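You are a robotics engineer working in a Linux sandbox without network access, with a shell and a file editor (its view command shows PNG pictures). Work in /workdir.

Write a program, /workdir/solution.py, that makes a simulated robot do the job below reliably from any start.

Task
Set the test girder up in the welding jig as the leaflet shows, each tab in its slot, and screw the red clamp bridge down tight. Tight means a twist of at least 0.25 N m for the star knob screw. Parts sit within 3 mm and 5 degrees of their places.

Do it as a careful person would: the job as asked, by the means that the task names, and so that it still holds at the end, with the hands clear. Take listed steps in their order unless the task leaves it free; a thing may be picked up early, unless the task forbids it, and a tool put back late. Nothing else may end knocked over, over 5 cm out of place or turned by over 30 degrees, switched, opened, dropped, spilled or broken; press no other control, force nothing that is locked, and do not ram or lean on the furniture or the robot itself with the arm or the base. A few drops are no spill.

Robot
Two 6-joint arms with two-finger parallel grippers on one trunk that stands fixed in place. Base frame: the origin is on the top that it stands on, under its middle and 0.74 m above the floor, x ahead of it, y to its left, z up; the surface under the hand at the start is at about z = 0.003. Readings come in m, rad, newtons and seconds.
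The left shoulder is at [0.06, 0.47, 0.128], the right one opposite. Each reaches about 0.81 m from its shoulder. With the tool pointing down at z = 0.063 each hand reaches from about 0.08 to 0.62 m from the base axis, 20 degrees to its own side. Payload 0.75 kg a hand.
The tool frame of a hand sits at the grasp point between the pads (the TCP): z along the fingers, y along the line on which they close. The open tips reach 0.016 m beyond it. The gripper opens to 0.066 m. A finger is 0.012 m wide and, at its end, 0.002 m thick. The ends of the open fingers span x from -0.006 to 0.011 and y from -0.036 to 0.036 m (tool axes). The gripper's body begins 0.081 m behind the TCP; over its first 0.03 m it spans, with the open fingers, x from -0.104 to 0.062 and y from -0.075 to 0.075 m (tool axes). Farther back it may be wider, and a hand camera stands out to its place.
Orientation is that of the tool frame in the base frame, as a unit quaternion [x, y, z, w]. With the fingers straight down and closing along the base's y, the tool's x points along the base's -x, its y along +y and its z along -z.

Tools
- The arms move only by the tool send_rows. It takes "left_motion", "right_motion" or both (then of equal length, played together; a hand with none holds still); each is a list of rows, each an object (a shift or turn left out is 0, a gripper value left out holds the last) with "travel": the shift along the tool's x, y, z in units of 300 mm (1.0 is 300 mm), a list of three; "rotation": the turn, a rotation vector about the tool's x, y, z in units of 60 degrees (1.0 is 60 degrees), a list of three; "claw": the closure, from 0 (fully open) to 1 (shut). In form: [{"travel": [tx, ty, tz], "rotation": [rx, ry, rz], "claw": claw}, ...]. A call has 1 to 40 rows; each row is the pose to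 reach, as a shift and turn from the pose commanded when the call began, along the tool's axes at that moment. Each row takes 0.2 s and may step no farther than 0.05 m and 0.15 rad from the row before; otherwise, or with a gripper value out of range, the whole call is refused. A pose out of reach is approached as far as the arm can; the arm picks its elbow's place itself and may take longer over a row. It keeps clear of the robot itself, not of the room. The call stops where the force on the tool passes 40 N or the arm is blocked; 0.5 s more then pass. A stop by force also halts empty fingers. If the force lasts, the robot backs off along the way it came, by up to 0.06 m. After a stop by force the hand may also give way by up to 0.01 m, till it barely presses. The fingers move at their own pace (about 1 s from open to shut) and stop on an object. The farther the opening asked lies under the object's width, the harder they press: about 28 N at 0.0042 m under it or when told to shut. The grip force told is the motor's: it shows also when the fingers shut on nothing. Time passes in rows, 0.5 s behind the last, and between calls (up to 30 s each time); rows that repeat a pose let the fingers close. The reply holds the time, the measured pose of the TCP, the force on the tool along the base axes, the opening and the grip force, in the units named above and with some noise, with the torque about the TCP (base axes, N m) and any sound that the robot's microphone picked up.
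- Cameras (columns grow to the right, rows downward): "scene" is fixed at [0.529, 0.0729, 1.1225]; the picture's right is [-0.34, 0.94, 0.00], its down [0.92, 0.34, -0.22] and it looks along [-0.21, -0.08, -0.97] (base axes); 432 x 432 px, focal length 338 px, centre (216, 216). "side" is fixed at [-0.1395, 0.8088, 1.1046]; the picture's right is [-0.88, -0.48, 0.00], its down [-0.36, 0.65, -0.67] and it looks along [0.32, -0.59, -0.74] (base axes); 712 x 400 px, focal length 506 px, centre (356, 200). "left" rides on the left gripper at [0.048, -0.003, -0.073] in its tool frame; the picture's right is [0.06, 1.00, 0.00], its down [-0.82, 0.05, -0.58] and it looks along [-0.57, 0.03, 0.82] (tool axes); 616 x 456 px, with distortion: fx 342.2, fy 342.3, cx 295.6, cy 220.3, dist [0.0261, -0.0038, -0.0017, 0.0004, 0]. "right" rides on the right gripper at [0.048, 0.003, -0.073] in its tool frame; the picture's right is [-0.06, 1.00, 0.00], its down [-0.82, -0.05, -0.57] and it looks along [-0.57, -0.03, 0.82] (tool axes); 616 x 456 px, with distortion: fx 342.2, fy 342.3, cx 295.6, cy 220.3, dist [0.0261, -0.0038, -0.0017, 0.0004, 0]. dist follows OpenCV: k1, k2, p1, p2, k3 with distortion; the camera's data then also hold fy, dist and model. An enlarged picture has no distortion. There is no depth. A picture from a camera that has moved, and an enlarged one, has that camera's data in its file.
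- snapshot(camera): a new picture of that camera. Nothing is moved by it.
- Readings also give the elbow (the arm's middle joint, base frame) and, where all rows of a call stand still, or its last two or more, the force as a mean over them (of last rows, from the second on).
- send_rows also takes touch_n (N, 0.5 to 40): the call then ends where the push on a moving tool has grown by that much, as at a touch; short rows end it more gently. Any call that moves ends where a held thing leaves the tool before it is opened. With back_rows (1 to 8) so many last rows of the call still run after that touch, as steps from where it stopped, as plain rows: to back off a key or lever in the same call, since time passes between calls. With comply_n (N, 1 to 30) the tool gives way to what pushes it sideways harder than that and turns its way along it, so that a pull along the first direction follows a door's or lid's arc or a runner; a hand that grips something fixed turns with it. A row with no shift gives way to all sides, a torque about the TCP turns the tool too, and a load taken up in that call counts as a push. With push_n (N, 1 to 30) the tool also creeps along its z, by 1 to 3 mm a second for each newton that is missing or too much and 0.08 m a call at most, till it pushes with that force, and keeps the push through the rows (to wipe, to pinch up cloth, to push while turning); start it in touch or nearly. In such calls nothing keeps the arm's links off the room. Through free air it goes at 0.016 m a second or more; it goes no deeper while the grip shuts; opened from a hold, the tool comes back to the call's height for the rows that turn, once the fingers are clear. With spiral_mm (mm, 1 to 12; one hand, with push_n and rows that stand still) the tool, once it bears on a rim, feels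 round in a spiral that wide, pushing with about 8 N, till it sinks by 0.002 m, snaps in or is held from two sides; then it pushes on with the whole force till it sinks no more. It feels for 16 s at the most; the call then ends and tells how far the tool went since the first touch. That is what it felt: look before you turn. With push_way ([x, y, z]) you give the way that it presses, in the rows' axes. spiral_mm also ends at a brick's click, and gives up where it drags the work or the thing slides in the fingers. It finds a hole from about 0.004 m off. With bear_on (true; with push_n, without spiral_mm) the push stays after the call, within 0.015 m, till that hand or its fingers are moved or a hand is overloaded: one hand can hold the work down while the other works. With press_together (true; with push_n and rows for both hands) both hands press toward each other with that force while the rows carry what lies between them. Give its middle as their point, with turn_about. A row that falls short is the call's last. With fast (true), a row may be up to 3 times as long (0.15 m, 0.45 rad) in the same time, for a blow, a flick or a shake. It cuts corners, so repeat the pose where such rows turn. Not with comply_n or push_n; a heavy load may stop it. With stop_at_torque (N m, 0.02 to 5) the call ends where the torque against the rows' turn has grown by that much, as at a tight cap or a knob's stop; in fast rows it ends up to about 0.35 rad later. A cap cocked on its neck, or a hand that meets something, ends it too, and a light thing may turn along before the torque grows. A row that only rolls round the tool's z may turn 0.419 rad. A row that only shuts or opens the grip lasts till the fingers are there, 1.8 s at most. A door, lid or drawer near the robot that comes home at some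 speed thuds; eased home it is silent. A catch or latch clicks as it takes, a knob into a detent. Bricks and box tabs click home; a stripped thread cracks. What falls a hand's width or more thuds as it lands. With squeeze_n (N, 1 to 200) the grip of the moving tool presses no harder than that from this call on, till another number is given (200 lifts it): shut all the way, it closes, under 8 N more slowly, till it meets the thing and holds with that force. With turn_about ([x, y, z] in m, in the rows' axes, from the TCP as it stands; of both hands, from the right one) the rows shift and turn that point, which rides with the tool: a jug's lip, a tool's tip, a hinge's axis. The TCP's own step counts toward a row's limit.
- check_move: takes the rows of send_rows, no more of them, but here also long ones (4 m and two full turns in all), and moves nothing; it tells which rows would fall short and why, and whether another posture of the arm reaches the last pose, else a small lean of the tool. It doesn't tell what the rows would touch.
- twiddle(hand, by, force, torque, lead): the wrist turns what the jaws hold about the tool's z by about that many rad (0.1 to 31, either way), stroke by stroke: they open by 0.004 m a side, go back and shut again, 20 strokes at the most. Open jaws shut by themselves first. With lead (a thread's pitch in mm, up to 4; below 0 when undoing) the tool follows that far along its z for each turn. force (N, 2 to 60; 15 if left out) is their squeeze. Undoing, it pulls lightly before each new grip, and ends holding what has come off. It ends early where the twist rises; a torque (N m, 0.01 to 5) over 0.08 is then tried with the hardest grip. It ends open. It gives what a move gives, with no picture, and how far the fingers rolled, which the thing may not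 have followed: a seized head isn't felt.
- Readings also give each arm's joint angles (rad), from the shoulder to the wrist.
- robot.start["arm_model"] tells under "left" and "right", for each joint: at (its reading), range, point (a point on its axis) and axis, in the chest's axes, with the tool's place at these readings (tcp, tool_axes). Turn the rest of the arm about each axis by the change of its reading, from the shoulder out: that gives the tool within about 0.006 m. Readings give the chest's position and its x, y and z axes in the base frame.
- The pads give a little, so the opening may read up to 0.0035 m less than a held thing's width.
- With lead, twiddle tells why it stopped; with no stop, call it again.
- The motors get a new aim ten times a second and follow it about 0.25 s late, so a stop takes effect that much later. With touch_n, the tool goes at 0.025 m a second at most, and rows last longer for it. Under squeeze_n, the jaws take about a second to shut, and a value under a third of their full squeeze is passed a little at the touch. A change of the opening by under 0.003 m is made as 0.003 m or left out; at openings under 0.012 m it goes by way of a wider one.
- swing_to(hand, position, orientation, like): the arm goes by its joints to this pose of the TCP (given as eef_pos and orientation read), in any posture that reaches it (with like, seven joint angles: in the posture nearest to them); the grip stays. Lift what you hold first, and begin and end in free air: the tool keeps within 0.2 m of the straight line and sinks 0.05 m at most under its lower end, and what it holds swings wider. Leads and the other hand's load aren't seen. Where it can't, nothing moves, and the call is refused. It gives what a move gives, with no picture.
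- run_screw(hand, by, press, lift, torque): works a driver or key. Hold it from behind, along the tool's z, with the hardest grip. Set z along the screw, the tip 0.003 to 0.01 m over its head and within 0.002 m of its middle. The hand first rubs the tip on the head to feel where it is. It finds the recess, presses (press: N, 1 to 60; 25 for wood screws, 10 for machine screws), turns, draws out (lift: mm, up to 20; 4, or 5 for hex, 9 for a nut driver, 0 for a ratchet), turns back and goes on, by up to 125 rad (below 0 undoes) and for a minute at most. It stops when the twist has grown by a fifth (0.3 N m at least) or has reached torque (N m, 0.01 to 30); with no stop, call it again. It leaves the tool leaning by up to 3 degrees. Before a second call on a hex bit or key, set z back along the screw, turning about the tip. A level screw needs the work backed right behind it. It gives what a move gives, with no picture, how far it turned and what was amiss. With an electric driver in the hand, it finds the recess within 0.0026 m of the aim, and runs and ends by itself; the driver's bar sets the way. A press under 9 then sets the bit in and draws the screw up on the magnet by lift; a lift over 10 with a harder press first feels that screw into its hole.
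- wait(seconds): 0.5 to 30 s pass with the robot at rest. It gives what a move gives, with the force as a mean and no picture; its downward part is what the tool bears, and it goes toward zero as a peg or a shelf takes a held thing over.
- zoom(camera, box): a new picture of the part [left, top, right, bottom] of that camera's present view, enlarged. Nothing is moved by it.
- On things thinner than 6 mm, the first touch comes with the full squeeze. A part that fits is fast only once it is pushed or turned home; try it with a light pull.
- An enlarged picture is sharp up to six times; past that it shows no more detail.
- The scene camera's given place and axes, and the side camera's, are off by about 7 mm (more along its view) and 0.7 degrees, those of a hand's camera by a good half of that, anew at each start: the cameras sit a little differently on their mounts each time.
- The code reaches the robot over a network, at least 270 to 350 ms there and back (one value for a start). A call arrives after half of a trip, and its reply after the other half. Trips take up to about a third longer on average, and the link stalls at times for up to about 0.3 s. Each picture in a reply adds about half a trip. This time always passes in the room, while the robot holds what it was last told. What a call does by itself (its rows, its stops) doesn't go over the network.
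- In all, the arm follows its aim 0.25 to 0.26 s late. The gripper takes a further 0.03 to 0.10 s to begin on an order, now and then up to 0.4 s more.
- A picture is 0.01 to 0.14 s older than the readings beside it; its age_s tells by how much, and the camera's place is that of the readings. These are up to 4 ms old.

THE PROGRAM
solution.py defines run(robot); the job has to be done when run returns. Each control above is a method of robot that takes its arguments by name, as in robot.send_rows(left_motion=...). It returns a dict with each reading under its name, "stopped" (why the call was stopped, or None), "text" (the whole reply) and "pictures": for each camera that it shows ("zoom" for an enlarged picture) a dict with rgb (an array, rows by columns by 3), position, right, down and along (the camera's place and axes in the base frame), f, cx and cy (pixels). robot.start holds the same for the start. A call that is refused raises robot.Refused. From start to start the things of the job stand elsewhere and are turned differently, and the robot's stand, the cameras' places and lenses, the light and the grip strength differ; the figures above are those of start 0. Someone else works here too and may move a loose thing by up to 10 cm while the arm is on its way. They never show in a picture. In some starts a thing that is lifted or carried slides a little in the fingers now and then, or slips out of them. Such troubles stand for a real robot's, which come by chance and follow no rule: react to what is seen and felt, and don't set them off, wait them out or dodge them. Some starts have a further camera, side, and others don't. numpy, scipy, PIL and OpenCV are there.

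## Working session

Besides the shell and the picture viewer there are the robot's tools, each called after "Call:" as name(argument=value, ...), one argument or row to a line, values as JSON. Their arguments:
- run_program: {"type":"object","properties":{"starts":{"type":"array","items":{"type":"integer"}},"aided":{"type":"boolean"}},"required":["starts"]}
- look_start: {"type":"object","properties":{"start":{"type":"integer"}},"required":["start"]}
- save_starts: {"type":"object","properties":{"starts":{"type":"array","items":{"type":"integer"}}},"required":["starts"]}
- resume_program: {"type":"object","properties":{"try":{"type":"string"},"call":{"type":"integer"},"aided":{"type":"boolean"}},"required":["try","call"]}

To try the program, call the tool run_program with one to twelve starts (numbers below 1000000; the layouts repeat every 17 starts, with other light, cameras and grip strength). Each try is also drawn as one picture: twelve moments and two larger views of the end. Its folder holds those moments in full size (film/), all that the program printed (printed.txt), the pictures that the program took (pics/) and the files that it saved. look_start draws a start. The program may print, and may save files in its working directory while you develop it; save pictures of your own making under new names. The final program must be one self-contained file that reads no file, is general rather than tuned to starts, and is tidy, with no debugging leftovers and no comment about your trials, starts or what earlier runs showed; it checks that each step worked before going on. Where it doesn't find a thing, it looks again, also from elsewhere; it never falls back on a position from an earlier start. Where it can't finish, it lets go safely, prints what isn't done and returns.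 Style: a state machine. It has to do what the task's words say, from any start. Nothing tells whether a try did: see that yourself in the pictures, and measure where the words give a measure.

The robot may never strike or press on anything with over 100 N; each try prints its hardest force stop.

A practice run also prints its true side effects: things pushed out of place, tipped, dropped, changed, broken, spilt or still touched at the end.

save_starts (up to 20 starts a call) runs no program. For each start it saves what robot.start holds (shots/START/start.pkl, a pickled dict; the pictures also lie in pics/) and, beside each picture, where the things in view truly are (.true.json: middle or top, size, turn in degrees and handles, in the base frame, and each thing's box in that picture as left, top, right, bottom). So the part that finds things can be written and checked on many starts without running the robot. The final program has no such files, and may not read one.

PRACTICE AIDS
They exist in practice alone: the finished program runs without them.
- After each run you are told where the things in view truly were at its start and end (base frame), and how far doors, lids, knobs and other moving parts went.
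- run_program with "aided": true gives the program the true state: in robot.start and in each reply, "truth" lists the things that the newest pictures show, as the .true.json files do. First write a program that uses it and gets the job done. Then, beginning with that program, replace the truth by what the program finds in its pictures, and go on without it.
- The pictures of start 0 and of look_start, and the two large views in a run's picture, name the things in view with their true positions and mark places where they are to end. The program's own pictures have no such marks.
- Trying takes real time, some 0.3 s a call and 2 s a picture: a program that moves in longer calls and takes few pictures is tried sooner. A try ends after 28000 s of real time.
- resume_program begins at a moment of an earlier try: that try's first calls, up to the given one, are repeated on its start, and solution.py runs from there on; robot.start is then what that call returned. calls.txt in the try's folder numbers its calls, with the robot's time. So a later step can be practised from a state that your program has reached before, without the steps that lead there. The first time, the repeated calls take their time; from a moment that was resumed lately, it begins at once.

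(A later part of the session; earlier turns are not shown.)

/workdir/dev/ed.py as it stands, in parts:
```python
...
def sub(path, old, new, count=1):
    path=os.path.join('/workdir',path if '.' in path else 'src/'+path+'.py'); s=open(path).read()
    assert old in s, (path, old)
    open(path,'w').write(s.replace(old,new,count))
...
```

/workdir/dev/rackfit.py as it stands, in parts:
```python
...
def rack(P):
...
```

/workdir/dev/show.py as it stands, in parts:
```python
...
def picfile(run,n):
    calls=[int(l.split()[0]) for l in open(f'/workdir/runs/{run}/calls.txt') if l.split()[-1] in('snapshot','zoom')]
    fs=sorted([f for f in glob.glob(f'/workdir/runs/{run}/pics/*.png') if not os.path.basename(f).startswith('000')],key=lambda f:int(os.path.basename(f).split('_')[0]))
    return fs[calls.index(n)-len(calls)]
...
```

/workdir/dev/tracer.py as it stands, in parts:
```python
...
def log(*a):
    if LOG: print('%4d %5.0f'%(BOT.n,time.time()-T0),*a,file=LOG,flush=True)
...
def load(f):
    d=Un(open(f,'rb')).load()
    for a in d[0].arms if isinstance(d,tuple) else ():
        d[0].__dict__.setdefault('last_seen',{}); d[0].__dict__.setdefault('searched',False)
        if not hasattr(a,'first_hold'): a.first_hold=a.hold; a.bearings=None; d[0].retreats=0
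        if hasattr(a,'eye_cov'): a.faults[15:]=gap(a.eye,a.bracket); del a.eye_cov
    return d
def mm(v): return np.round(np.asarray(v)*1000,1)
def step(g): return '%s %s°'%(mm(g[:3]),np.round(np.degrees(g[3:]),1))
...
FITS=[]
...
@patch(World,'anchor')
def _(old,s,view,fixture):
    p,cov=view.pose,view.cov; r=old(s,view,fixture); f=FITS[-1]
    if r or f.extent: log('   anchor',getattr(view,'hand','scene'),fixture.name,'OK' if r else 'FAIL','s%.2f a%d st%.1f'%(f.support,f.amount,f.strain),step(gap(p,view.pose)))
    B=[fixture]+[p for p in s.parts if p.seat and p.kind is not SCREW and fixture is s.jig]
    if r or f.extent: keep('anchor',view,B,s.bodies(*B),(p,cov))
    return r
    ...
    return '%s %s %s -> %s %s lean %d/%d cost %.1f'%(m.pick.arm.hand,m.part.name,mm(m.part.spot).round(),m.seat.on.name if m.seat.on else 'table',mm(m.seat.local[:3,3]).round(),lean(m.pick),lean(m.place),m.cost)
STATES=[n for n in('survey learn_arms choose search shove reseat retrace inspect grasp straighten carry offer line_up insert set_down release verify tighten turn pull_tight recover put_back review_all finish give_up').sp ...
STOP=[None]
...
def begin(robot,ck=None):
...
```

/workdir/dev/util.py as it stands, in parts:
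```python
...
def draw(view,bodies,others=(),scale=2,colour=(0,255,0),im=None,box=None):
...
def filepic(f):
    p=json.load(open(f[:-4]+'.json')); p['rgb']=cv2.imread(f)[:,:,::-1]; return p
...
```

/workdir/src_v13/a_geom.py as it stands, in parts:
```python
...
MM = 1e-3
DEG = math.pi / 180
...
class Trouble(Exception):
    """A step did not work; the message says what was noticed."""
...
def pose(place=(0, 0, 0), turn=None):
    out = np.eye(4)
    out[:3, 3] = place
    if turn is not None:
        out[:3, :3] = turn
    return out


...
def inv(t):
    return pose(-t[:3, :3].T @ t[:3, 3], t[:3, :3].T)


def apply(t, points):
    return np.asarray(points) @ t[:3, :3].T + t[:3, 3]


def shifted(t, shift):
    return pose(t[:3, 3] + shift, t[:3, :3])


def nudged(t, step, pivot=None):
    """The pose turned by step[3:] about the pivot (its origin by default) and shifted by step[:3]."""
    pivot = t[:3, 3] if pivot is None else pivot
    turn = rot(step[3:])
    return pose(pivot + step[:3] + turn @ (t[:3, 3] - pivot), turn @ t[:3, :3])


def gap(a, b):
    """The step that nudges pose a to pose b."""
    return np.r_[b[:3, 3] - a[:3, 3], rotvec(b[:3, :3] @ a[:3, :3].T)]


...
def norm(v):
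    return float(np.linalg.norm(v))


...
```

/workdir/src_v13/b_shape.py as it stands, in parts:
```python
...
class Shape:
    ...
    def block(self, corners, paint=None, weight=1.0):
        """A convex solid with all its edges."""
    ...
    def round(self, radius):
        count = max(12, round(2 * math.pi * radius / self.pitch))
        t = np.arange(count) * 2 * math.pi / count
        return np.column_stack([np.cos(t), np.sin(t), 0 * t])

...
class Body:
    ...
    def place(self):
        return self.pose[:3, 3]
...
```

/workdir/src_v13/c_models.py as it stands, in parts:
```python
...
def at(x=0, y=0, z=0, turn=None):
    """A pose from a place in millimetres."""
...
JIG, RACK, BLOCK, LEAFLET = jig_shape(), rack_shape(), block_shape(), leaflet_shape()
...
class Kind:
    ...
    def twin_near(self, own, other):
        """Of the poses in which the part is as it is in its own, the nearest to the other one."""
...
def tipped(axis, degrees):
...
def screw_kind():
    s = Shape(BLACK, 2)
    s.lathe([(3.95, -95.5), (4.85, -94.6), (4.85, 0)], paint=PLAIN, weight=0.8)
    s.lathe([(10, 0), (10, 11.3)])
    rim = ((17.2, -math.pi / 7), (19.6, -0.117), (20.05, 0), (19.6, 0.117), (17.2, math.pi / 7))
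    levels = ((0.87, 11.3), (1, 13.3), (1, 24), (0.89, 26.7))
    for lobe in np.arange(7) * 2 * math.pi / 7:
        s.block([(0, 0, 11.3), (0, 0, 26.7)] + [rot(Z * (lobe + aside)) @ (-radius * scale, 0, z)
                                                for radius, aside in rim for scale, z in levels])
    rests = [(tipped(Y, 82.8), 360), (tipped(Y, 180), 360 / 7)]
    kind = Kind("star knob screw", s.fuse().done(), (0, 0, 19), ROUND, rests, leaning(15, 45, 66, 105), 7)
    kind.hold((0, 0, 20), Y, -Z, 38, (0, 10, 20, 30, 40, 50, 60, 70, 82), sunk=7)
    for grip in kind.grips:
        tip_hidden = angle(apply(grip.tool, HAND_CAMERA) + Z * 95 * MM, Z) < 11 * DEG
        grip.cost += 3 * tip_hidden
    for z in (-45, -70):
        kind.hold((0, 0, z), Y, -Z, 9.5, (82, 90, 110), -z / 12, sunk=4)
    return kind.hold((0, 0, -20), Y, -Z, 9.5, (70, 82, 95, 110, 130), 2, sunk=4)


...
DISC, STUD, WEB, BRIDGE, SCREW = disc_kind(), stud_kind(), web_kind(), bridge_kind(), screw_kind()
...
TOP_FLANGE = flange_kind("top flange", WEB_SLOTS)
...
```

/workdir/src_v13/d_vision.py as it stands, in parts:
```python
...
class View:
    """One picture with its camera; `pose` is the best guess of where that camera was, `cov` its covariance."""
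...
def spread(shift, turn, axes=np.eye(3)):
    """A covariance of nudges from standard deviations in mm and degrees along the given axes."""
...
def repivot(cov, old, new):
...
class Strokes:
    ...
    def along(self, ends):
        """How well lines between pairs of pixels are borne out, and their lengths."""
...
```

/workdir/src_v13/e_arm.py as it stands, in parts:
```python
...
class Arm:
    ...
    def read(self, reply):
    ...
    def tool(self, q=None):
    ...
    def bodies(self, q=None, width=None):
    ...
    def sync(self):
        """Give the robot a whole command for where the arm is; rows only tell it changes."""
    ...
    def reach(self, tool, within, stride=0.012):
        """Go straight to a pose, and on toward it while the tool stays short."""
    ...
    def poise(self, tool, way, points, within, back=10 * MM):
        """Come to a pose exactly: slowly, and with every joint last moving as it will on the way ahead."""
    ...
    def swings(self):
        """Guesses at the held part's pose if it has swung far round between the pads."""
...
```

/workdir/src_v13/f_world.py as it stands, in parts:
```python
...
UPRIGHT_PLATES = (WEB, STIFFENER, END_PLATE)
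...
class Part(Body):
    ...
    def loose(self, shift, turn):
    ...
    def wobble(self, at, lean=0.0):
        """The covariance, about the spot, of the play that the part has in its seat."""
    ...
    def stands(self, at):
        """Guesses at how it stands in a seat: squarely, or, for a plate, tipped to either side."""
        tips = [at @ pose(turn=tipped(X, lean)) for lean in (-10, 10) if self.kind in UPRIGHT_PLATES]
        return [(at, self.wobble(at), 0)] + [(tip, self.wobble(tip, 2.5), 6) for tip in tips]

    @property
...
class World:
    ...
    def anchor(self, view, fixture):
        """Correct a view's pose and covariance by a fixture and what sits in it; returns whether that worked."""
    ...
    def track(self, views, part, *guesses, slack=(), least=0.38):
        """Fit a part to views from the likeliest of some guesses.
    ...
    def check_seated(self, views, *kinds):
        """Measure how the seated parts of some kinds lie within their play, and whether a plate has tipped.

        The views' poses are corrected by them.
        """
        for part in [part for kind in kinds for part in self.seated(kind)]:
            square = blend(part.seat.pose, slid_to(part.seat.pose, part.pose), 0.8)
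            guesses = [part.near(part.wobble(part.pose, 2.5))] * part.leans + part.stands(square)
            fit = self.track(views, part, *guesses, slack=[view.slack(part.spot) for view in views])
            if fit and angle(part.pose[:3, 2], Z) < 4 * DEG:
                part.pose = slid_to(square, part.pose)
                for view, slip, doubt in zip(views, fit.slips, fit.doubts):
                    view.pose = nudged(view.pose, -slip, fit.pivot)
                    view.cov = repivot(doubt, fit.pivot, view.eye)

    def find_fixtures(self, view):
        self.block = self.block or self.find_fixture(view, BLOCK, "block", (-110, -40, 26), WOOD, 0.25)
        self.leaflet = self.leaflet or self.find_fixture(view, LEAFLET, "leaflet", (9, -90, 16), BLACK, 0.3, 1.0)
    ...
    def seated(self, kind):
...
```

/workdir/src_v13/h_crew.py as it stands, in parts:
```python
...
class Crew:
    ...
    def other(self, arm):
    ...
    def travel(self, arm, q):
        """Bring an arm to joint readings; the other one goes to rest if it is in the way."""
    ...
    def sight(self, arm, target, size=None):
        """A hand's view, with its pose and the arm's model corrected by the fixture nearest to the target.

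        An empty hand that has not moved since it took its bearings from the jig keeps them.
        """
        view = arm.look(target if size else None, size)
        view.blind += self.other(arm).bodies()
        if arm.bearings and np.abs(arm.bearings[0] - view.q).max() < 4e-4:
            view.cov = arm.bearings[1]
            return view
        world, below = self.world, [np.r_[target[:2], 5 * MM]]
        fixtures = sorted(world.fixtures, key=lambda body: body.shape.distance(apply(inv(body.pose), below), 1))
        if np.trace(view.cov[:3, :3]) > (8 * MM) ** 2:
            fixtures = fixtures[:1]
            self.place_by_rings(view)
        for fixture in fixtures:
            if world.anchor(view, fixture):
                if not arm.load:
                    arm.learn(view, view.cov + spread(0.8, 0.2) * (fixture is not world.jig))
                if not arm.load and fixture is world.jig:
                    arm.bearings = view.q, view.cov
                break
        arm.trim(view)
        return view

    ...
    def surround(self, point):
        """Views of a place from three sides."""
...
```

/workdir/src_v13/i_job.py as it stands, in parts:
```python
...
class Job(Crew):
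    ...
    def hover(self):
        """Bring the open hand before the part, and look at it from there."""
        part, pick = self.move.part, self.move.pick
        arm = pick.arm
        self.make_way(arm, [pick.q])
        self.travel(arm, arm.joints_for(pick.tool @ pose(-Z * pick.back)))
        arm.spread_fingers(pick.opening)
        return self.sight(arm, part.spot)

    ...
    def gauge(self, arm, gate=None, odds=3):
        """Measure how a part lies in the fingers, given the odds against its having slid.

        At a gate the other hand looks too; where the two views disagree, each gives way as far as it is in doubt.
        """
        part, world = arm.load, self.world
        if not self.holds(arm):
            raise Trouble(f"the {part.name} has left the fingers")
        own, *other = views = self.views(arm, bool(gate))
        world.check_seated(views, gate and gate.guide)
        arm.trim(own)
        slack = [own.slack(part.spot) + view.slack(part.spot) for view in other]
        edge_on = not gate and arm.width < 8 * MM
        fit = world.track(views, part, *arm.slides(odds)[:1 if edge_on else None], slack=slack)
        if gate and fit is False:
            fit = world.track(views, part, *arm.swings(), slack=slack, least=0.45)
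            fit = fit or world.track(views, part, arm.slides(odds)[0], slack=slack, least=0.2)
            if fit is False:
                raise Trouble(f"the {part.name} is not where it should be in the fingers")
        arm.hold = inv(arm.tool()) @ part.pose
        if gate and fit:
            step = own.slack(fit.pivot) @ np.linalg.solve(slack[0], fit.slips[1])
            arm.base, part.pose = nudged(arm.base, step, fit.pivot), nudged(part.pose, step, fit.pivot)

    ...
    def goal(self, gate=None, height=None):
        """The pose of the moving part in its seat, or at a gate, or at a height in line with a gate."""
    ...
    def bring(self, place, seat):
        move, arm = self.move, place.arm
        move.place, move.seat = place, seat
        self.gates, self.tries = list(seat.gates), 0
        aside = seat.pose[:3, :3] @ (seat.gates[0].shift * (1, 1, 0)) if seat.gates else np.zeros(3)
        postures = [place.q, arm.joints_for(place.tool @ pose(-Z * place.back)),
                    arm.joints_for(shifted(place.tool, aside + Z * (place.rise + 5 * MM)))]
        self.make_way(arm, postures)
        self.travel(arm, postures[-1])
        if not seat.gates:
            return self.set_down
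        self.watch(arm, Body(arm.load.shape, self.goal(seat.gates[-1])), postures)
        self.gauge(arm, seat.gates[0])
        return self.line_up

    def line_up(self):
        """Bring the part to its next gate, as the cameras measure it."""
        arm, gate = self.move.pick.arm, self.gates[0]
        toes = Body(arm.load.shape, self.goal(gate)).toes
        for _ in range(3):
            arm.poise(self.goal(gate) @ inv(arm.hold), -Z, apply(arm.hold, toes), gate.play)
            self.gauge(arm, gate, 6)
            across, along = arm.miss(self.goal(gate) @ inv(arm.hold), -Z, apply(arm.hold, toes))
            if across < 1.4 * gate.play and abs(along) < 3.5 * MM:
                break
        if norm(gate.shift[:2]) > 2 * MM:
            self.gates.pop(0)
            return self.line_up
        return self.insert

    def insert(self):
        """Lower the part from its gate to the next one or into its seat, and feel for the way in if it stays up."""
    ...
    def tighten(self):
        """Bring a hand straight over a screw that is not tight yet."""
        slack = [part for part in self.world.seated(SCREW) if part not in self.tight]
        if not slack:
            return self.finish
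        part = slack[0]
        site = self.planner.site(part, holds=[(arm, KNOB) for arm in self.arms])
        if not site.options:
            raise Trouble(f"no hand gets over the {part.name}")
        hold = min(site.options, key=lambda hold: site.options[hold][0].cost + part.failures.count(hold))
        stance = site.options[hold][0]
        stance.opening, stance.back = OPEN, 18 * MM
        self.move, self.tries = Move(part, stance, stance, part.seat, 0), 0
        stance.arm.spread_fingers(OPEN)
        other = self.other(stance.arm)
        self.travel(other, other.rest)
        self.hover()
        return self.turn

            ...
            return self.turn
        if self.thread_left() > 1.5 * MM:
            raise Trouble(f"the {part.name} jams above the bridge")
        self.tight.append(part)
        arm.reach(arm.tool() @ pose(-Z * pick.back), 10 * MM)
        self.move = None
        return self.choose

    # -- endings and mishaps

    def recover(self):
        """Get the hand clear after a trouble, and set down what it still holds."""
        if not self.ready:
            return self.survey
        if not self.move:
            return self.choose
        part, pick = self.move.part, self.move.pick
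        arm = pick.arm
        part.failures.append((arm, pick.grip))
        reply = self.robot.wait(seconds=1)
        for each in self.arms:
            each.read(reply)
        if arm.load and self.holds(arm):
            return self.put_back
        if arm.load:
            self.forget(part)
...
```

```bash
cd /workdir && ls runs/031_start45/ck | awk -F_ '$1>655 && $1<735' | tr '\n' ' '; cat > /tmp/off.py <<'E'
import sys,glob,os; sys.path[:0]=['/workdir/dev']
import tracer; from tracer import *
from util import draw,mont,filepic
from show import picfile
class B: n=0
tracer.BOT=B()
job,name,n=load(glob.glob('/workdir/runs/031_start45/ck/0720_line_up.pkl')[0])
w=job.world; part=job.move.part; R=job.move.pick.arm; Lf=job.other(R)
print('jig',mm(w.jig.place),'screw',mm(part.place))
run='036_start300'; ims=[]; tags=[]
corr=None
for c in (813,816,825,831,842,848,856,861):
    v=View(filepic(picfile(run,c))); v.blind=[]
    if corr is None:
        best=None; rng=np.random.default_rng(0)
        for k in range(14):
            v.pose=nudged(v.given,np.r_[rng.normal(size=3)*8*MM,rng.normal(size=3)*2.5*DEG]*(k>0)); v.cov=spread(8,2)
            del FITS[:]; ok=w.anchor(v,w.jig); f=FITS[-1]
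            if ok and (best is None or f.support>best[0]): best=(f.support,v.pose)
        corr=best[1]@inv(v.given); print('corr',best[0],step(gap(v.given,best[1])))
    v.pose=corr@v.given; v.cov=spread(1.5,0.4); w.anchor(v,w.jig); print(c,'anchor',FITS[-1].support)
    seat=job.move.seat.pose
    part.pose=shifted(seat,Z*(20 if c==813 else 5)*MM)
    g=[(part.pose,part.loose((2,2,4),t),0) for t in (1,)]
    del FITS[:]; f=w.track([v],part,*g,least=0)
    d=(apply(part.pose,(0,0,-0.0955))-apply(seat,(0,0,-0.0955)))@w.jig.pose[:3,:3]
    print('   s%.2f a%d tip'%(f.support,f.amount),mm(d),'tilt',np.round(np.degrees(gap(seat,part.twin_near(seat))[3:])@w.jig.pose[:3,:3],1))
    v.rgb=np.clip(v.rgb/255,0,1)**0.65*255
    im=draw(v,[part]+w.seated(BRIDGE),w.bodies(part,*w.seated(BRIDGE)),2); h,wd=im.shape[:2]
    ims.append(im[:,int(wd*.42):int(wd*.62)]); tags.append(str(c))
cv2.imwrite('/tmp/s.png',np.hstack(ims))
E
python /tmp/off.py
```

```text
0658_insert.pkl 0663_release.pkl 0666_verify.pkl 0668_choose.pkl 0668_inspect.pkl 0671_grasp.pkl 0681_carry.pkl 0686_line_up.pkl 0690_insert.pkl 0701_line_up.pkl 0710_insert.pkl 0720_line_up.pkl 0723_insert.pkl 0727_release.pkl 0730_verify.pkl 0732_choose.pkl 0732_inspect.pkl 0734_grasp.pkl jig [300.5  55.2  30. ] screw [349.6  54.1 128.9]
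corr 0.5057256997013182 [14.7 13.1 -6.8] [ 2.5 -0.  -1.2]°
813 anchor 0.5034543181600649
   s0.50 a59 tip [ 2.5 -1.2 23.9] tilt [-0.5 -1.9  0. ]
816 anchor 0.5582602009842764
   s0.47 a58 tip [-0.7 -0.1  5.7] tilt [-0.1 -0.7 -0. ]
825 anchor 0.46902002909933865
   s0.44 a53 tip [ 0.  -3.   5.6] tilt [-1.2 -0.2  0. ]
831 anchor 0.4881126117797368
   s0.46 a57 tip [-0.7 -4.3  3.3] tilt [-2.9 -1.  -0. ]
842 anchor 0.4160670541030613
   s0.39 a48 tip [ 0.  -4.1  5.8] tilt [ 0.3 -0.5 -0. ]
848 anchor 0.3957854253026485
   s0.35 a43 tip [-0.9 -4.7  5.3] tilt [-0.2 -0.7 -0. ]
856 anchor 0.37422944910406497
   s0.39 a49 tip [-0.1 -1.2  6. ] tilt [ 1.4 -0.9  0. ]
861 anchor 0.4157109945394376
   s0.47 a59 tip [ 1.7  0.3 12.3] tilt [-0.9 -1.8 -0. ]
```

View /tmp/s.png

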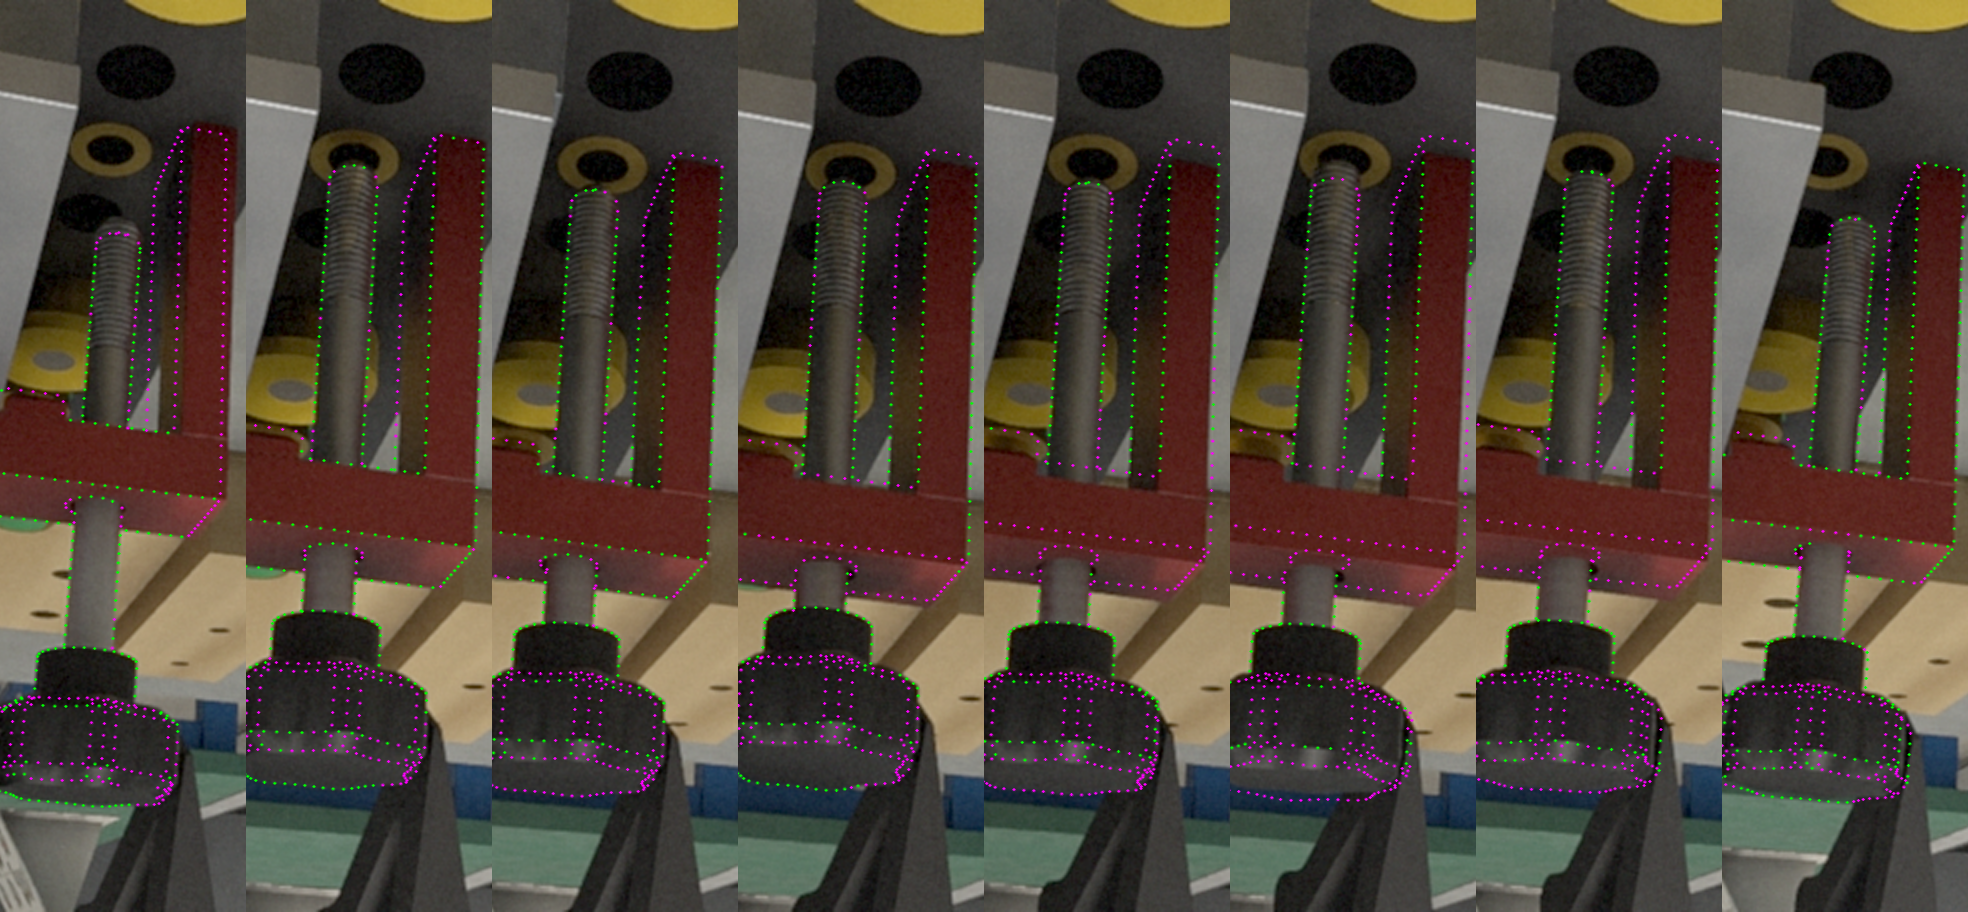

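```bash
cd /workdir && cat dev/ed.py; grep -n -A12 "^class Move" src/g_plan.py; grep -n -A8 "def slack\|def doubt_at" src/d_vision.py; grep -n "anchor(\|check_seated(" src/*.py; cat > /tmp/stray.py <<'E'
import sys,glob,os; sys.path[:0]=['/workdir/dev']
import tracer; from tracer import *
class B: n=0
tracer.BOT=B()
for run in sorted(glob.glob('/workdir/runs/03[0-5]_start*/ck')):
    fs=sorted(glob.glob(run+'/*_line_up.pkl')+glob.glob(run+'/*_insert.pkl'))[-22:]; entry=None; out=[]
    for f in fs:
        try: job,name,n=load(f)
        except Exception as e: continue
        m=job.move; a=m.pick.arm
        if m.part.kind is not SCREW or m.seat.on is not job.world.jig or len(job.gates)==2: entry=None; continue
        if entry is None: entry=a.q
        s=gap(a.tool(entry),job.goal(job.gates[0])@inv(a.hold)); out.append('%s%.1f/%.1f'%(name[0],norm(s[:2])*1000,np.degrees(norm(s[3:]))))
    print(run.split('/')[-2],*out)
E
python /tmp/stray.py; grep -h "track.*top flange\|track.*clamp bridge" runs/03[1245]_start*/log.txt | grep -E " [lr]\+[lr] " | sed -E 's/.*(top flange|clamp bridge) (True|False|None).* s([0-9.]+) a.*/\1 \2 \3/' | awk '{k=$1" "$3" "substr($4,1,3); c[k]++} END{for(k in c) print k,c[k]}' | sort
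```

```text
import os
def sub(path, old, new, count=1):
    path=os.path.join('/workdir',path if '.' in path else 'src/'+path+'.py'); s=open(path).read()
    assert old in s, (path, old)
    open(path,'w').write(s.replace(old,new,count))
def cut(path, start, end, new):
    path=os.path.join('/workdir',path if '.' in path else 'src/'+path+'.py'); s=open(path).read(); i=s.index(start); j=s.index(end,i) if end else len(s)
    open(path,'w').write(s[:i]+new+s[j:])
211:class Move:
212-    """One carrying of a part to a seat; `cost` includes the moves that have to follow.
213-
214-    It has no stance to `place` the part as long as that has yet to be handed over.
215-    """
216-
217-    def __init__(self, part, pick, place, seat, cost):
218-        self.part, self.pick, self.place, self.seat, self.cost = part, pick, place, seat, cost
219-
220-
221-def cheapest_move(part, start, end, limit=math.inf):
222-    """The cheapest move between two sites, or None where there is none under the limit."""
223-    best = None
54:    def doubt_at(self, point):
55-        """The covariance that the doubt about the camera's pose gives to a thing at a point."""
56-        return repivot(self.cov, self.eye, point)
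57-
58:    def slack(self, point):
59-        return self.doubt_at(point) + spread(0.25, 0.1)
60-
61-    def project(self, points):
62-        p = apply(inv(self.pose), points)
63-        depth = p[..., 2]
64-        x, y = np.moveaxis(np.clip(p[..., :2] / np.maximum(depth, 1e-4)[..., None], -2, 2), -1, 0)
65-        k1, k2, p1, p2, k3 = self.dist
66-        r2 = x * x + y * y
src/f_world.py:153:    def anchor(self, view, fixture):
src/f_world.py:186:    def check_seated(self, views, *kinds):
src/h_crew.py:95:            if world.anchor(view, fixture):
src/i_job.py:49:            if world.jig and world.anchor(view, world.jig):
src/i_job.py:92:            world.anchor(view, world.jig)
src/i_job.py:181:            self.world.check_seated([view], part.kind)
src/i_job.py:225:        world.check_seated(views, gate and gate.guide)
src/i_job.py:365:        world.check_seated(views, *UPRIGHT_PLATES * (part.kind in UPRIGHT_PLATES))
030_start34 l0.9/0.8 i1.8/1.1 l1.1/0.3 i1.1/0.3
030_start35
030_start38 l1.0/0.4 i0.6/0.3 l0.9/0.5 i1.1/0.2
030_start40 l3.3/0.4 i7.6/1.4 l1.0/0.4 i0.9/0.4 l3.5/0.8 i11.9/4.4
031_start42 l2.4/0.5 i3.6/0.2 l2.2/0.8 i3.3/0.8
031_start43 l0.4/0.5 i1.9/0.3 l1.5/0.3 i3.0/0.5
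031_start44 l2.1/0.5 i3.7/0.6 l1.7/1.6 i1.9/1.0
031_start45 l2.2/1.2 i2.0/1.4 l0.6/0.5 i2.4/0.4
032_start46 l1.9/1.4 i2.4/1.5 l1.8/0.8 i1.5/0.8
032_start48 l1.4/0.4 i1.4/0.2 l0.4/0.4 i1.1/0.3
032_start49 l1.1/1.0 i1.8/1.3 l2.0/1.0 i3.2/1.5 l0.3/0.5 i1.1/0.9
032_start51 l5.9/3.7 i6.6/4.2 l1.7/1.2 i1.8/1.4
034_start120 l3.2/0.5 i3.0/0.7 l0.9/0.4 i1.0/0.4
034_start133 l1.6/0.2 i1.5/0.3 l0.8/0.6 i0.9/0.7
034_start134 l1.1/1.0 i0.9/0.9 l1.3/0.7 i0.8/0.9
034_start136 l1.0/0.6 i0.9/0.8 l0.8/0.7 i0.7/1.2
035_start35 l3.1/0.2 i2.9/0.5 l2.2/0.3 i2.4/0.4
035_start39 l1.6/0.5 i1.5/0.6 l1.3/0.4 i1.3/0.3
035_start41 l1.2/0.4 i0.7/0.5 l1.8/0.2 i1.7/0.3
035_start42 l2.6/0.3 i2.7/0.4 l1.5/0.5 i2.1/0.6
clamp True 0.6 54
clamp True 0.7 159
clamp True 0.8 17
top True 0.5 10
top True 0.6 33
top True 0.7 93
top True 0.8 4
```

```bash
cd /workdir && for r in 030_start40 032_start51; do echo $r; awk '/== grasp/{c=($0~/screw/ && $0~/jig/)} /== tighten/{c=0} c && (/GAUGE|== (line_up|insert|release|grasp)|TROUBLE|advance|VERIFY|anchor|push_n/)' runs/$r/log.txt | cut -c1-150 | awk '{$2="";print}' | sed -E 's/star knob screw//; s/ERR.*//; s/ at \[.*//; s/hold .*//' > /tmp/$r.txt; done; tail -42 /tmp/030_start40.txt; echo; sed -n 18,42p /tmp/032_start51.txt
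```

```text
030_start40
032_start51
926  anchor left jig OK s0.48 a436 st6.9 [-3.1 0.1 1.4] [ 0.1 -0.6 0. ]°
928  anchor left jig OK s0.51 a383 st0.8 [-0.3 -0.2 -0. ] [ 0. -0.1 0. ]°
930  anchor left jig OK s0.44 a272 st2.0 [-0.3 0.4 -0.8] [-0.1 -0.1 -0.1]°
932  anchor right jig OK s0.57 a391 st1.2 [-0.3 -0.2 0.3] [ 0.1 -0.1 0.1]°
934  anchor left jig OK s0.52 a267 st4.0 [-1.8 -0.1 1. ] [ 0. -0.3 -0.2]°
936  anchor right jig OK s0.58 a343 st3.3 [-1.5 0.2 -0.5] [ 0. -0.3 0.1]°
938  anchor right block OK s0.77 a242 st1.9 [-0.6 0. -0.9] [ 0.1 -0.1 -0. ]°
940  anchor left jig OK s0.52 a274 st2.2 [-0.8 0.2 -0.8] [-0. -0.2 0. ]°
942  anchor right block OK s0.71 a204 st1.6 [-0.3 0.2 -0.8] [ 0. -0.1 -0. ]°
944  anchor right jig OK s0.75 a96 st0.5 [-0.1 -0.2 -0.1] [ 0. 0. -0.]°
948  anchor right block OK s0.70 a182 st1.7 [-0.3 -0.6 -0.4] [ 0.1 -0.1 -0.1]°
950  anchor left rack OK s0.71 a387 st2.2 [0.8 0.5 0.1] [-0.1 0.2 0. ]°
952  anchor right jig OK s0.49 a142 st4.4 [-2.2 -0.1 -0.2] [ 0.1 -0.4 0.1]°
954  anchor left jig OK s0.52 a69 st1.3 [-0.1 -0.4 -0.2] [ 0.2 -0. 0. ]°
956  anchor right block OK s0.84 a178 st3.7 [-0.2 1.4 -1.6] [-0. 0.2 -0. ]°
958  anchor left jig OK s0.51 a35 st4.1 [ 0.2 -1.3 0.7] [-0.4 0.1 0.2]°
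960  anchor right block OK s0.81 a239 st2.0 [-0.2 1. 0.7] [-0.1 0. -0. ]°
962  anchor right block OK s0.82 a147 st2.0 [-0.4 -0.1 -0.9] [ 0. 0.1 -0.1]°
964  anchor left rack OK s0.66 a278 st2.1 [0.4 0.8 0.6] [0.1 0.2 0. ]°
968  anchor right block OK s0.70 a72 st1.1 [-0.2 0. 0.5] [-0. -0. -0.1]°
970  anchor left rack OK s0.71 a170 st1.9 [-0.6 0.5 -0.6] [ 0.1 0.1 -0.1]°
972  anchor left rack OK s0.69 a299 st1.6 [-0.1 0.5 -0.3] [0.1 0.1 0. ]°
982  anchor right block OK s0.89 a112 st0.9 [0. 0.4 0.2] [ 0.1 0.1 -0. ]°
984  anchor left jig OK s0.90 a20 st0.4 [-0.1 0. 0. ] [-0. 0. -0.]°
986  anchor left jig OK s0.39 a48 st1.2 [-0. 0.4 0.2] [-0.1 0. 0. ]°
988  anchor left rack OK s0.71 a162 st1.1 [ 0.1 0.4 -0.1] [0. 0.1 0.1]°
988  VERIFY  not seated [ 0.5 -0. 1.6] [-0.4 0.8 -0. ]°
999  anchor scene jig OK s0.67 a447 st2.7 [-15.8 -5.6 3.8] [ 0.3 -0.8 0. ]°
1001  anchor left jig OK s0.60 a286 st5.3 [-2.4 0.5 -0.7] [-0.1 -0.5 -0.1]°
1003  anchor left jig OK s0.48 a455 st5.1 [-1. 0.9 -2.1] [-0.2 -0.3 -0.1]°
1005  anchor left jig OK s0.55 a486 st5.2 [-2.3 0. 1.1] [ 0. -0.5 0. ]°
1007  anchor left jig OK s0.51 a377 st0.8 [-0.3 -0.3 -0.2] [ 0. -0. -0.]°
1017  anchor scene jig OK s0.67 a447 st2.8 [-16. -5.6 3.9] [ 0.3 -0.8 0. ]°
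1019  anchor left jig OK s0.60 a283 st5.0 [-2.3 0.5 -0.6] [-0.1 -0.4 -0.1]°
1021  anchor left jig OK s0.48 a445 st5.3 [-0.8 1.3 -2.3] [-0.2 -0.3 -0.1]°
1023  anchor left jig OK s0.55 a483 st5.2 [-2.2 0.2 1.4] [-0. -0.4 -0. ]°
1025  anchor left jig OK s0.54 a444 st2.7 [-1.2 -0.3 0.2] [ 0.1 -0.3 0. ]°
1035  anchor scene jig OK s0.67 a447 st2.7 [-15.9 -5.5 3.9] [ 0.3 -0.8 0. ]°
1037  anchor left jig OK s0.59 a275 st5.0 [-2.4 0.4 -0.5] [-0.1 -0.4 -0.1]°
1039  anchor left jig OK s0.48 a450 st5.1 [-0.9 1.2 -2.1] [-0.2 -0.3 -0.1]°
1041  anchor left jig OK s0.54 a469 st5.4 [-2.4 -0. 1. ] [ 0. -0.5 0. ]°
1043  anchor left jig OK s0.51 a373 st0.6 [-0.1 -0.3 0.2] [ 0. -0. -0.]°

722  anchor left jig OK s0.58 a310 st0.3 [ 0. -0.1 -0. ] [ 0. 0. -0.]°
722  GAUGE toes [ 0.7 -0.4 78.2] turn [ 0.2 -0.4 0. ] 
724  anchor right jig OK s0.70 a214 st0.6 [ 0.4 -0.5 -0.6] [ 0.1 0. -0. ]°
725  anchor left jig OK s0.58 a277 st0.5 [ 0.1 -0. 0.2] [-0. -0.1 -0. ]°
725  GAUGE toes [ 1.3 -1. 116. ] turn [ 0.2 -0.7 -0.3] 
725  == line_up
727  anchor right jig OK s0.72 a234 st0.5 [ 0.4 0.6 -0.2] [-0.1 0.1 0. ]°
728  GAUGE toes [-0.2 -0.1 93.2] turn [-0.2 0. 0.2] 
728  == insert
737  advance right 9 short 43.2 miss [-0.3 -0.9 43.2] [ 0.2 -0.5 -0.3]° w38.5 F [11. 11. 2.]
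738  call send_rows {'push_n': 7, 'push_way': [-0.84, -0.02, 0.55], 'spiral_mm': 2.5} None the right tool went since the first touch: [-0.000
740  anchor right jig OK s0.63 a275 st0.6 [ 0.2 0.7 -0. ] [-0.1 0. 0.1]°
741  anchor left jig OK s0.46 a291 st1.5 [-0.5 -0.4 -0.4] [-0. -0.1 0.1]°
741  GAUGE toes [3.2 3. 2.6] turn [ 2.4 -2.8 -0.4] 
741  == line_up
745  anchor right jig OK s0.67 a284 st0.6 [-0.4 -0.5 0.1] [ 0.2 -0.1 -0. ]°
746  GAUGE toes [-0.1 -0.7 5.3] turn [ 0.3 -0.4 -0. ] 
746  == insert
748  advance right 2 short -0.3 miss [-0.6 -0.4 -0.3] [ 0.2 -0. -0.2]° w38.5 F [ 3. -0. 7.]
749  anchor right jig OK s0.65 a292 st0.2 [ 0.1 -0.3 0.1] [-0. -0. -0.]°
750  GAUGE toes [-0. 0.2 0.2] turn [ 0.3 -0.2 -0.2] 
750  == release
754  anchor right jig OK s0.59 a368 st1.1 [ 0.3 -0.3 -0.3] [ 0.1 0.1 -0. ]°
755  anchor left jig OK s0.55 a344 st2.5 [0.9 0.5 0.6] [ 0. 0.2 -0.1]°
755  VERIFY  seated [-0.3 -0.5 0. ] [0. 0. 0.]°
```

```bash
cd /workdir && grep -vE "anchor" /tmp/030_start40.txt | cut -c1-130 | head -90
```

```text
687  == grasp right  [ 452. -353. 117.] -> jig [-50. 0. 94.] lean 20/20 cost 0.6
695  advance right 4 short 0.1 miss [-0.1 -1.4 -0. ] [-0.1 0.1 0.1]° w55.6 F [1. 1. 4.]
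703  GAUGE toes [ 4. -2.2 103. ] turn [-0.9 -1.3 0.4] 
703  == line_up
707  GAUGE toes [ 1.1 -0.1 93.4] turn [-0.2 -0.1 0. ] 
707  == insert
718  advance right 11 short -0.7 miss [-1.2 -0.4 -0.7] [ 0.3 -0.2 -0.1]° w38.4 F [ 5. 15. 3.]
720  GAUGE toes [-0.3 -0.4 18.1] turn [ 0.2 -0.3 -0.1] 
720  == line_up
725  GAUGE toes [-0.1 -1.6 5.6] turn [ 0.1 -0. 0.1] 
729  GAUGE toes [-1.3 -0.9 5.2] turn [ 0. -0.4 0.2] 
732  GAUGE toes [-0.3 -1. 5.4] turn [-0.2 -0.1 0.4] 
732  == insert
734  advance right 2 short 1.5 miss [-1. 1.1 1.5] [ 0.3 -0. 0.2]° w38.4 F [ 1. 3. 10.]
736  GAUGE toes [ 0. -1.5 2.1] turn [-0.8 -0.3 0.3] 
736  == release
741  VERIFY  seated [-0.5 -2.2 0. ] [0. 0. 0.]°
744  == grasp right  [ 513. -274. 22.] -> jig [50. 0. 94.] lean 19/82 cost 5.2
753  advance right 4 short 1.2 miss [-0.3 -0.1 1.3] [-0.3 -0.1 0.1]° w45.6 F [18. 5. -1.]
760  GAUGE toes [ 0.7 -4. 99.1] turn [-0.4 -0.9 -0.6] 
760  == line_up
764  GAUGE toes [ 0.7 -0.9 96.5] turn [-0.2 -0.1 0.1] 
767  GAUGE toes [ 0.6 0.2 95. ] turn [-0.1 0.2 0.1] 
767  == insert
781  advance right 14 short -1.6 miss [ 0.9 -0.4 -1.6] [-0. -0.1 -0.3]° w38.8 F [1. 1. 3.]
783  GAUGE toes [ 0.4 -0.3 16.6] turn [-0. 0.1 -0.4] 
783  == line_up
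786  GAUGE toes [0.1 0.2 7. ] turn [-0. 0.1 0.3] 
786  == insert
788  advance right 2 short 0.2 miss [-1.1 0.1 0.2] [ 0.6 -0.3 0.2]° w38.8 F [ 1. -1. 5.]
790  GAUGE toes [-0.3 0.3 0.1] turn [0.1 0. 0.5] 
790  == release
795  VERIFY  seated [-0.3 0. 0. ] [0. 0. 0.]°
860  == grasp left  [224. 44. 145.] -> jig [-50. 0. 94.] lean 11/9 cost 0.5
868  advance left 4 short -0.2 miss [-0.6 -0.3 -0.1] [-0. 0. -0.2]° w55.6 F [ 2. -2. 6.]
876  GAUGE toes [ 2.5 4.9 104.9] turn [-0.3 0. -0.1] 
876  == line_up
881  GAUGE toes [-1.3 0.8 92.7] turn [ 0.1 -0. -0.4] 
884  GAUGE toes [-0.7 0.6 92.2] turn [0.3 0.1 0.2] 
884  == insert
896  advance left 12 short 8.3 miss [-0. 0.2 8.3] [-0.7 -0.5 -0.2]° w38.8 F [ 4. -10. 4.]
898  GAUGE toes [ 0.7 -1.5 26.9] turn [-0.6 -0.3 -0.3] 
898  == line_up
902  GAUGE toes [-0.4 -1.9 5.9] turn [0.4 0.3 1.4] 
907  GAUGE toes [0.5 1.4 6.8] turn [ 2.7 -0.2 1.3] 
910  GAUGE toes [0.1 1.2 6.8] turn [ 1.1 -0. -0.1] 
910  == insert
912  advance left 2 short -1.0 miss [-1.3 -3.3 -1. ] [-0.3 -0. 0. ]° w38.4 F [ 3. -7. 15.]
914  GAUGE toes [-0.7 -0.5 1.6] turn [-0.3 0.7 -0.1] 
914  == release
988  VERIFY  not seated [ 0.5 -0. 1.6] [-0.4 0.8 -0. ]°
```

```bash
cd /workdir && cat > /tmp/e.py <<'E'
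import sys; sys.path.insert(0,'/workdir/dev')
from ed import *
sub('g_plan','''    It has no stance to `place` the part as long as that has yet to be handed over.
    """
''','''    It has no stance to `place` the part as long as that has yet to be handed over. For a screw that is through
    the bridge, `entry` has the joint readings with which it came through.
    """
''')
sub('g_plan','''self.part, self.pick, self.place, self.seat, self.cost = part, pick, place, seat, cost
''','''self.part, self.pick, self.place, self.seat, self.cost = part, pick, place, seat, cost
        self.entry = None
''')
sub('f_world','''    def anchor(self, view, fixture):
        """Correct a view's pose and covariance by a fixture and what sits in it; returns whether that worked."""
        bodies = [fixture] + [p for p in self.parts if p.seat and p.kind is not SCREW and fixture is self.jig]
''','''    def anchor(self, view, fixture, *loose):
        """Correct a view's pose and covariance by a fixture and what sits fast in it; returns whether that worked."""
        bodies = [fixture] + [p for p in self.parts if p.seat and p.kind not in (SCREW, *loose) and fixture is self.jig]
''')
sub('f_world','''        """Guesses at how it stands in a seat: squarely, or, for a plate, tipped to either side."""
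        tips = [at @ pose(turn=tipped(X, lean)) for lean in (-10, 10) if self.kind in UPRIGHT_PLATES]
        return [(at, self.wobble(at), 0)] + [(tip, self.wobble(tip, 2.5), 6) for tip in tips]
''','''        """Guesses at how it stands in a seat: squarely, a plate tipped to either side, the bridge slid along."""
        tips = [at @ pose(turn=tipped(X, lean)) for lean in (-10, 10) if self.kind in UPRIGHT_PLATES]
        slid = [(at, self.wobble(at) + spread((1, 2.5, 0), (0, 0, 2), at[:3, :3]), 1)] * (self.kind is BRIDGE)
        return [(at, self.wobble(at), 0)] + [(tip, self.wobble(tip, 2.5), 6) for tip in tips] + slid
''')
sub('f_world','''        The views' poses are corrected by them.
        """
        for part in [part for kind in kinds for part in self.seated(kind)]:
''','''        The views' poses are corrected by them. Returns the parts that the views do not bear out.
        """
        astray = []
        for part in [part for kind in kinds for part in self.seated(kind)]:
''')
sub('f_world','''                    view.cov = repivot(doubt, fit.pivot, view.eye)
''','''                    view.cov = repivot(doubt, fit.pivot, view.eye)
            astray += [part] * (fit is False)
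        return astray
''')
sub('h_crew','''        An empty hand that has not moved since it took its bearings from the jig keeps them.
''','''        An empty hand that has not moved since it took its bearings from the jig keeps them. A held screw may take
        the bridge along, which then gives no bearings.
''')
sub('h_crew','''        for fixture in fixtures:
            if world.anchor(view, fixture):
''','''        loose = [BRIDGE for each in self.arms if each.load and each.load.kind is SCREW]
        for fixture in fixtures:
            if world.anchor(view, fixture, *loose):
''')
sub('i_job','''        world.check_seated(views, gate and gate.guide)
''','''        world.check_seated(views, gate and (BRIDGE if part.kind is SCREW else gate.guide))
''')
sub('i_job','''            fit = world.track(views, part, *arm.swings(), slack=slack, least=0.45)
''','''            fit = self.move.entry is None and world.track(views, part, *arm.swings(), slack=slack, least=0.45)
''')
sub('i_job','''        move.place, move.seat = place, seat
''','''        move.place, move.seat, move.entry = place, seat, None
''')
sub('i_job','''        for _ in range(3):
            arm.poise(self.goal(gate) @ inv(arm.hold), -Z, apply(arm.hold, toes), gate.play)
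''','''        for _ in range(3):
            tool = self.goal(gate) @ inv(arm.hold)
            stray = np.zeros(6) if self.move.entry is None else gap(arm.tool(self.move.entry), tool)
            if norm(stray[:2]) > 8 * MM or norm(stray[3:]) > 7 * DEG:
                raise Trouble(f"the {arm.load.name} would drag the bridge along")
            arm.poise(tool, -Z, apply(arm.hold, toes), gate.play)
''')
sub('i_job','''            self.gates.pop(0)
            return self.release if last else self.line_up
''','''            self.gates.pop(0)
            self.move.entry = None if last else arm.q
            return self.release if last else self.line_up
''')
sub('i_job','''        part, pick = self.move.part, self.move.pick
        arm, self.retreats = pick.arm, self.retreats + 1
''','''        part, pick, place = self.move.part, self.move.pick, self.move.place
        arm, self.retreats = pick.arm, self.retreats + 1
        if self.move.entry is not None:
            entry, self.move.entry = arm.tool(self.move.entry), None
            arm.reach(shifted(entry, Z * (place.tool[2, 3] + place.rise - entry[2, 3])), 8 * MM, 0.004)
''')
sub('i_job','''        if not slack:
            return self.finish
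''','''        if not slack:
            return self.look_over
''')
sub('i_job','''    # -- endings and mishaps

''','''    # -- endings and mishaps

    def look_over(self):
        """See the finished work from three sides; a part that has left its seat counts as not set."""
        views = self.surround(self.world.jig.place)
        for part in self.world.check_seated(views, DISC, STUD, TOP_FLANGE, BRIDGE):
            part.seat = None
        return self.finish

''')
E
python /tmp/e.py; sed -i "s/review_all finish/look_over finish/; s/^def _(old,s,view,fixture):/def _(old,s,view,fixture,*loose):/; s/r=old(s,view,fixture); f=FITS/r=old(s,view,fixture,*loose); f=FITS/; s/if p.seat and p.kind is not SCREW and fixture is s.jig\]/if p.seat and p.kind not in (SCREW,*loose) and fixture is s.jig]/" dev/tracer.py
python - <<'E'
import re
s=open('/workdir/dev/tracer.py').read()
s=s.replace("    return d\ndef mm","    if isinstance(d,tuple) and d[0].move: d[0].move.__dict__.setdefault('entry',None)\n    return d\ndef mm")
open('/workdir/dev/tracer.py','w').write(s)
E
grep -n "rise" src/g_plan.py | head -20; grep -n "place = \|\.place, " src/i_job.py | head -20
```

```text
118:        self.opening = self.back = self.rise = None
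132:        for self.rise in np.arange(20, 150, 10) * MM:
133:            lifted = shifted(tool, Z * self.rise)
137:            if room(fingers + [Body(body.shape, shifted(body.pose, Z * self.rise))], obstacles, 13 * MM) > 12 * MM:
77:            world.find_missing(view, world.jig.place, 0.3)
252:        seat, place = self.move.seat, self.move.place
282:        self.giver, move.pick, move.place = giving, taking, handover.place
287:        move.place, move.seat, move.entry = place, seat, None
483:            self.move.pick, self.move.place, self.giver = self.giver, None, None
496:        part, pick, place = self.move.part, self.move.pick, self.move.place
504:        berths = [berth for berth in self.world.berths(part, part.place, 0)
```

Call:
save_starts(
  starts=[300],
)

```text
shots/300: start.pkl, pics/000_scene.true.json, pics/000_right.true.json, pics/000_left.true.json, pics/000_side.true.json
```

```bash
cd /workdir && sed -n 768,779p runs/036_start300/calls.txt | tr '\n' '|'; cat > solution.py <<'E'
import sys,pickle; sys.path.insert(0,'/workdir/dev'); import tracer
from tracer import *
def run(robot):
    now=robot.start
    first=pickle.load(open('/workdir/shots/300/start.pkl','rb'))
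    class Wrap:
        start=first; Refused=robot.Refused
        def __getattr__(s,k): return getattr(robot,k)
    job,_=tracer.begin(Wrap()); tracer.BOT.n=773; tracer.STOP[0]=lambda job,name: job.setbacks>6
    old,_,_=load('/workdir/runs/031_start45/ck/0668_choose.pkl')
    w,o=job.world,old.world
    w.jig,w.rack,w.block,w.leaflet,w.steps,w.parts=o.jig,o.rack,o.block,o.leaflet,o.steps,o.parts
    w.rack.shape,w.block.shape=RACK,BLOCK
    for p in w.parts: p.shape=p.kind.shape
    job.scene=old.scene
    shift=np.array([0.278,0.05,0.03])+np.array([0.006,0.002,0])-w.jig.place
    for b in [w.jig,w.rack,w.block,w.leaflet]+w.parts: b.pose=shifted(b.pose,shift*(1,1,0))
    r=tracer.BOT.wait(seconds=0.5)
    for a in job.arms: a.read(r); a.sync()
    for a in job.arms[::-1]:
        a.reach(shifted(a.tool(),Z*0.06),0.02)
    for a in job.arms[::-1]: job.travel(a,a.rest)
    try: job.run(job.learn_arms)
    except Exception: log(traceback.format_exc()); print(traceback.format_exc()[-600:])
E
python -c "
import pickle; d=pickle.load(open('/workdir/shots/300/start.pkl','rb')); print(list(d)[:30])"
```

```text
768 1681.2 s zoom|769 1683.2 s send_rows|770 1684.9 s send_rows|771 1687.3 s send_rows|772 1687.6 s snapshot|773 1688.2 s zoom|774 1694.5 s send_rows|775 1696.1 s send_rows|776 1696.4 s snapshot|777 1706.2 s send_rows|778 1707.4 s send_rows|779 1707.7 s snapshot|['stopped', 'text', 'time', 'left_eef_pos', 'left_orientation', 'left_ft_force', 'left_torque', 'left_gripper_width', 'left_grasp_force', 'left_joint angles', 'left_elbow', 'right_eef_pos', 'right_orientation', 'right_ft_force', 'right_torque', 'right_gripper_width', 'right_grasp_force', 'right_joint angles', 'right_elbow', 'chest position', 'chest axes', 'pictures', 'arm_model']
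```

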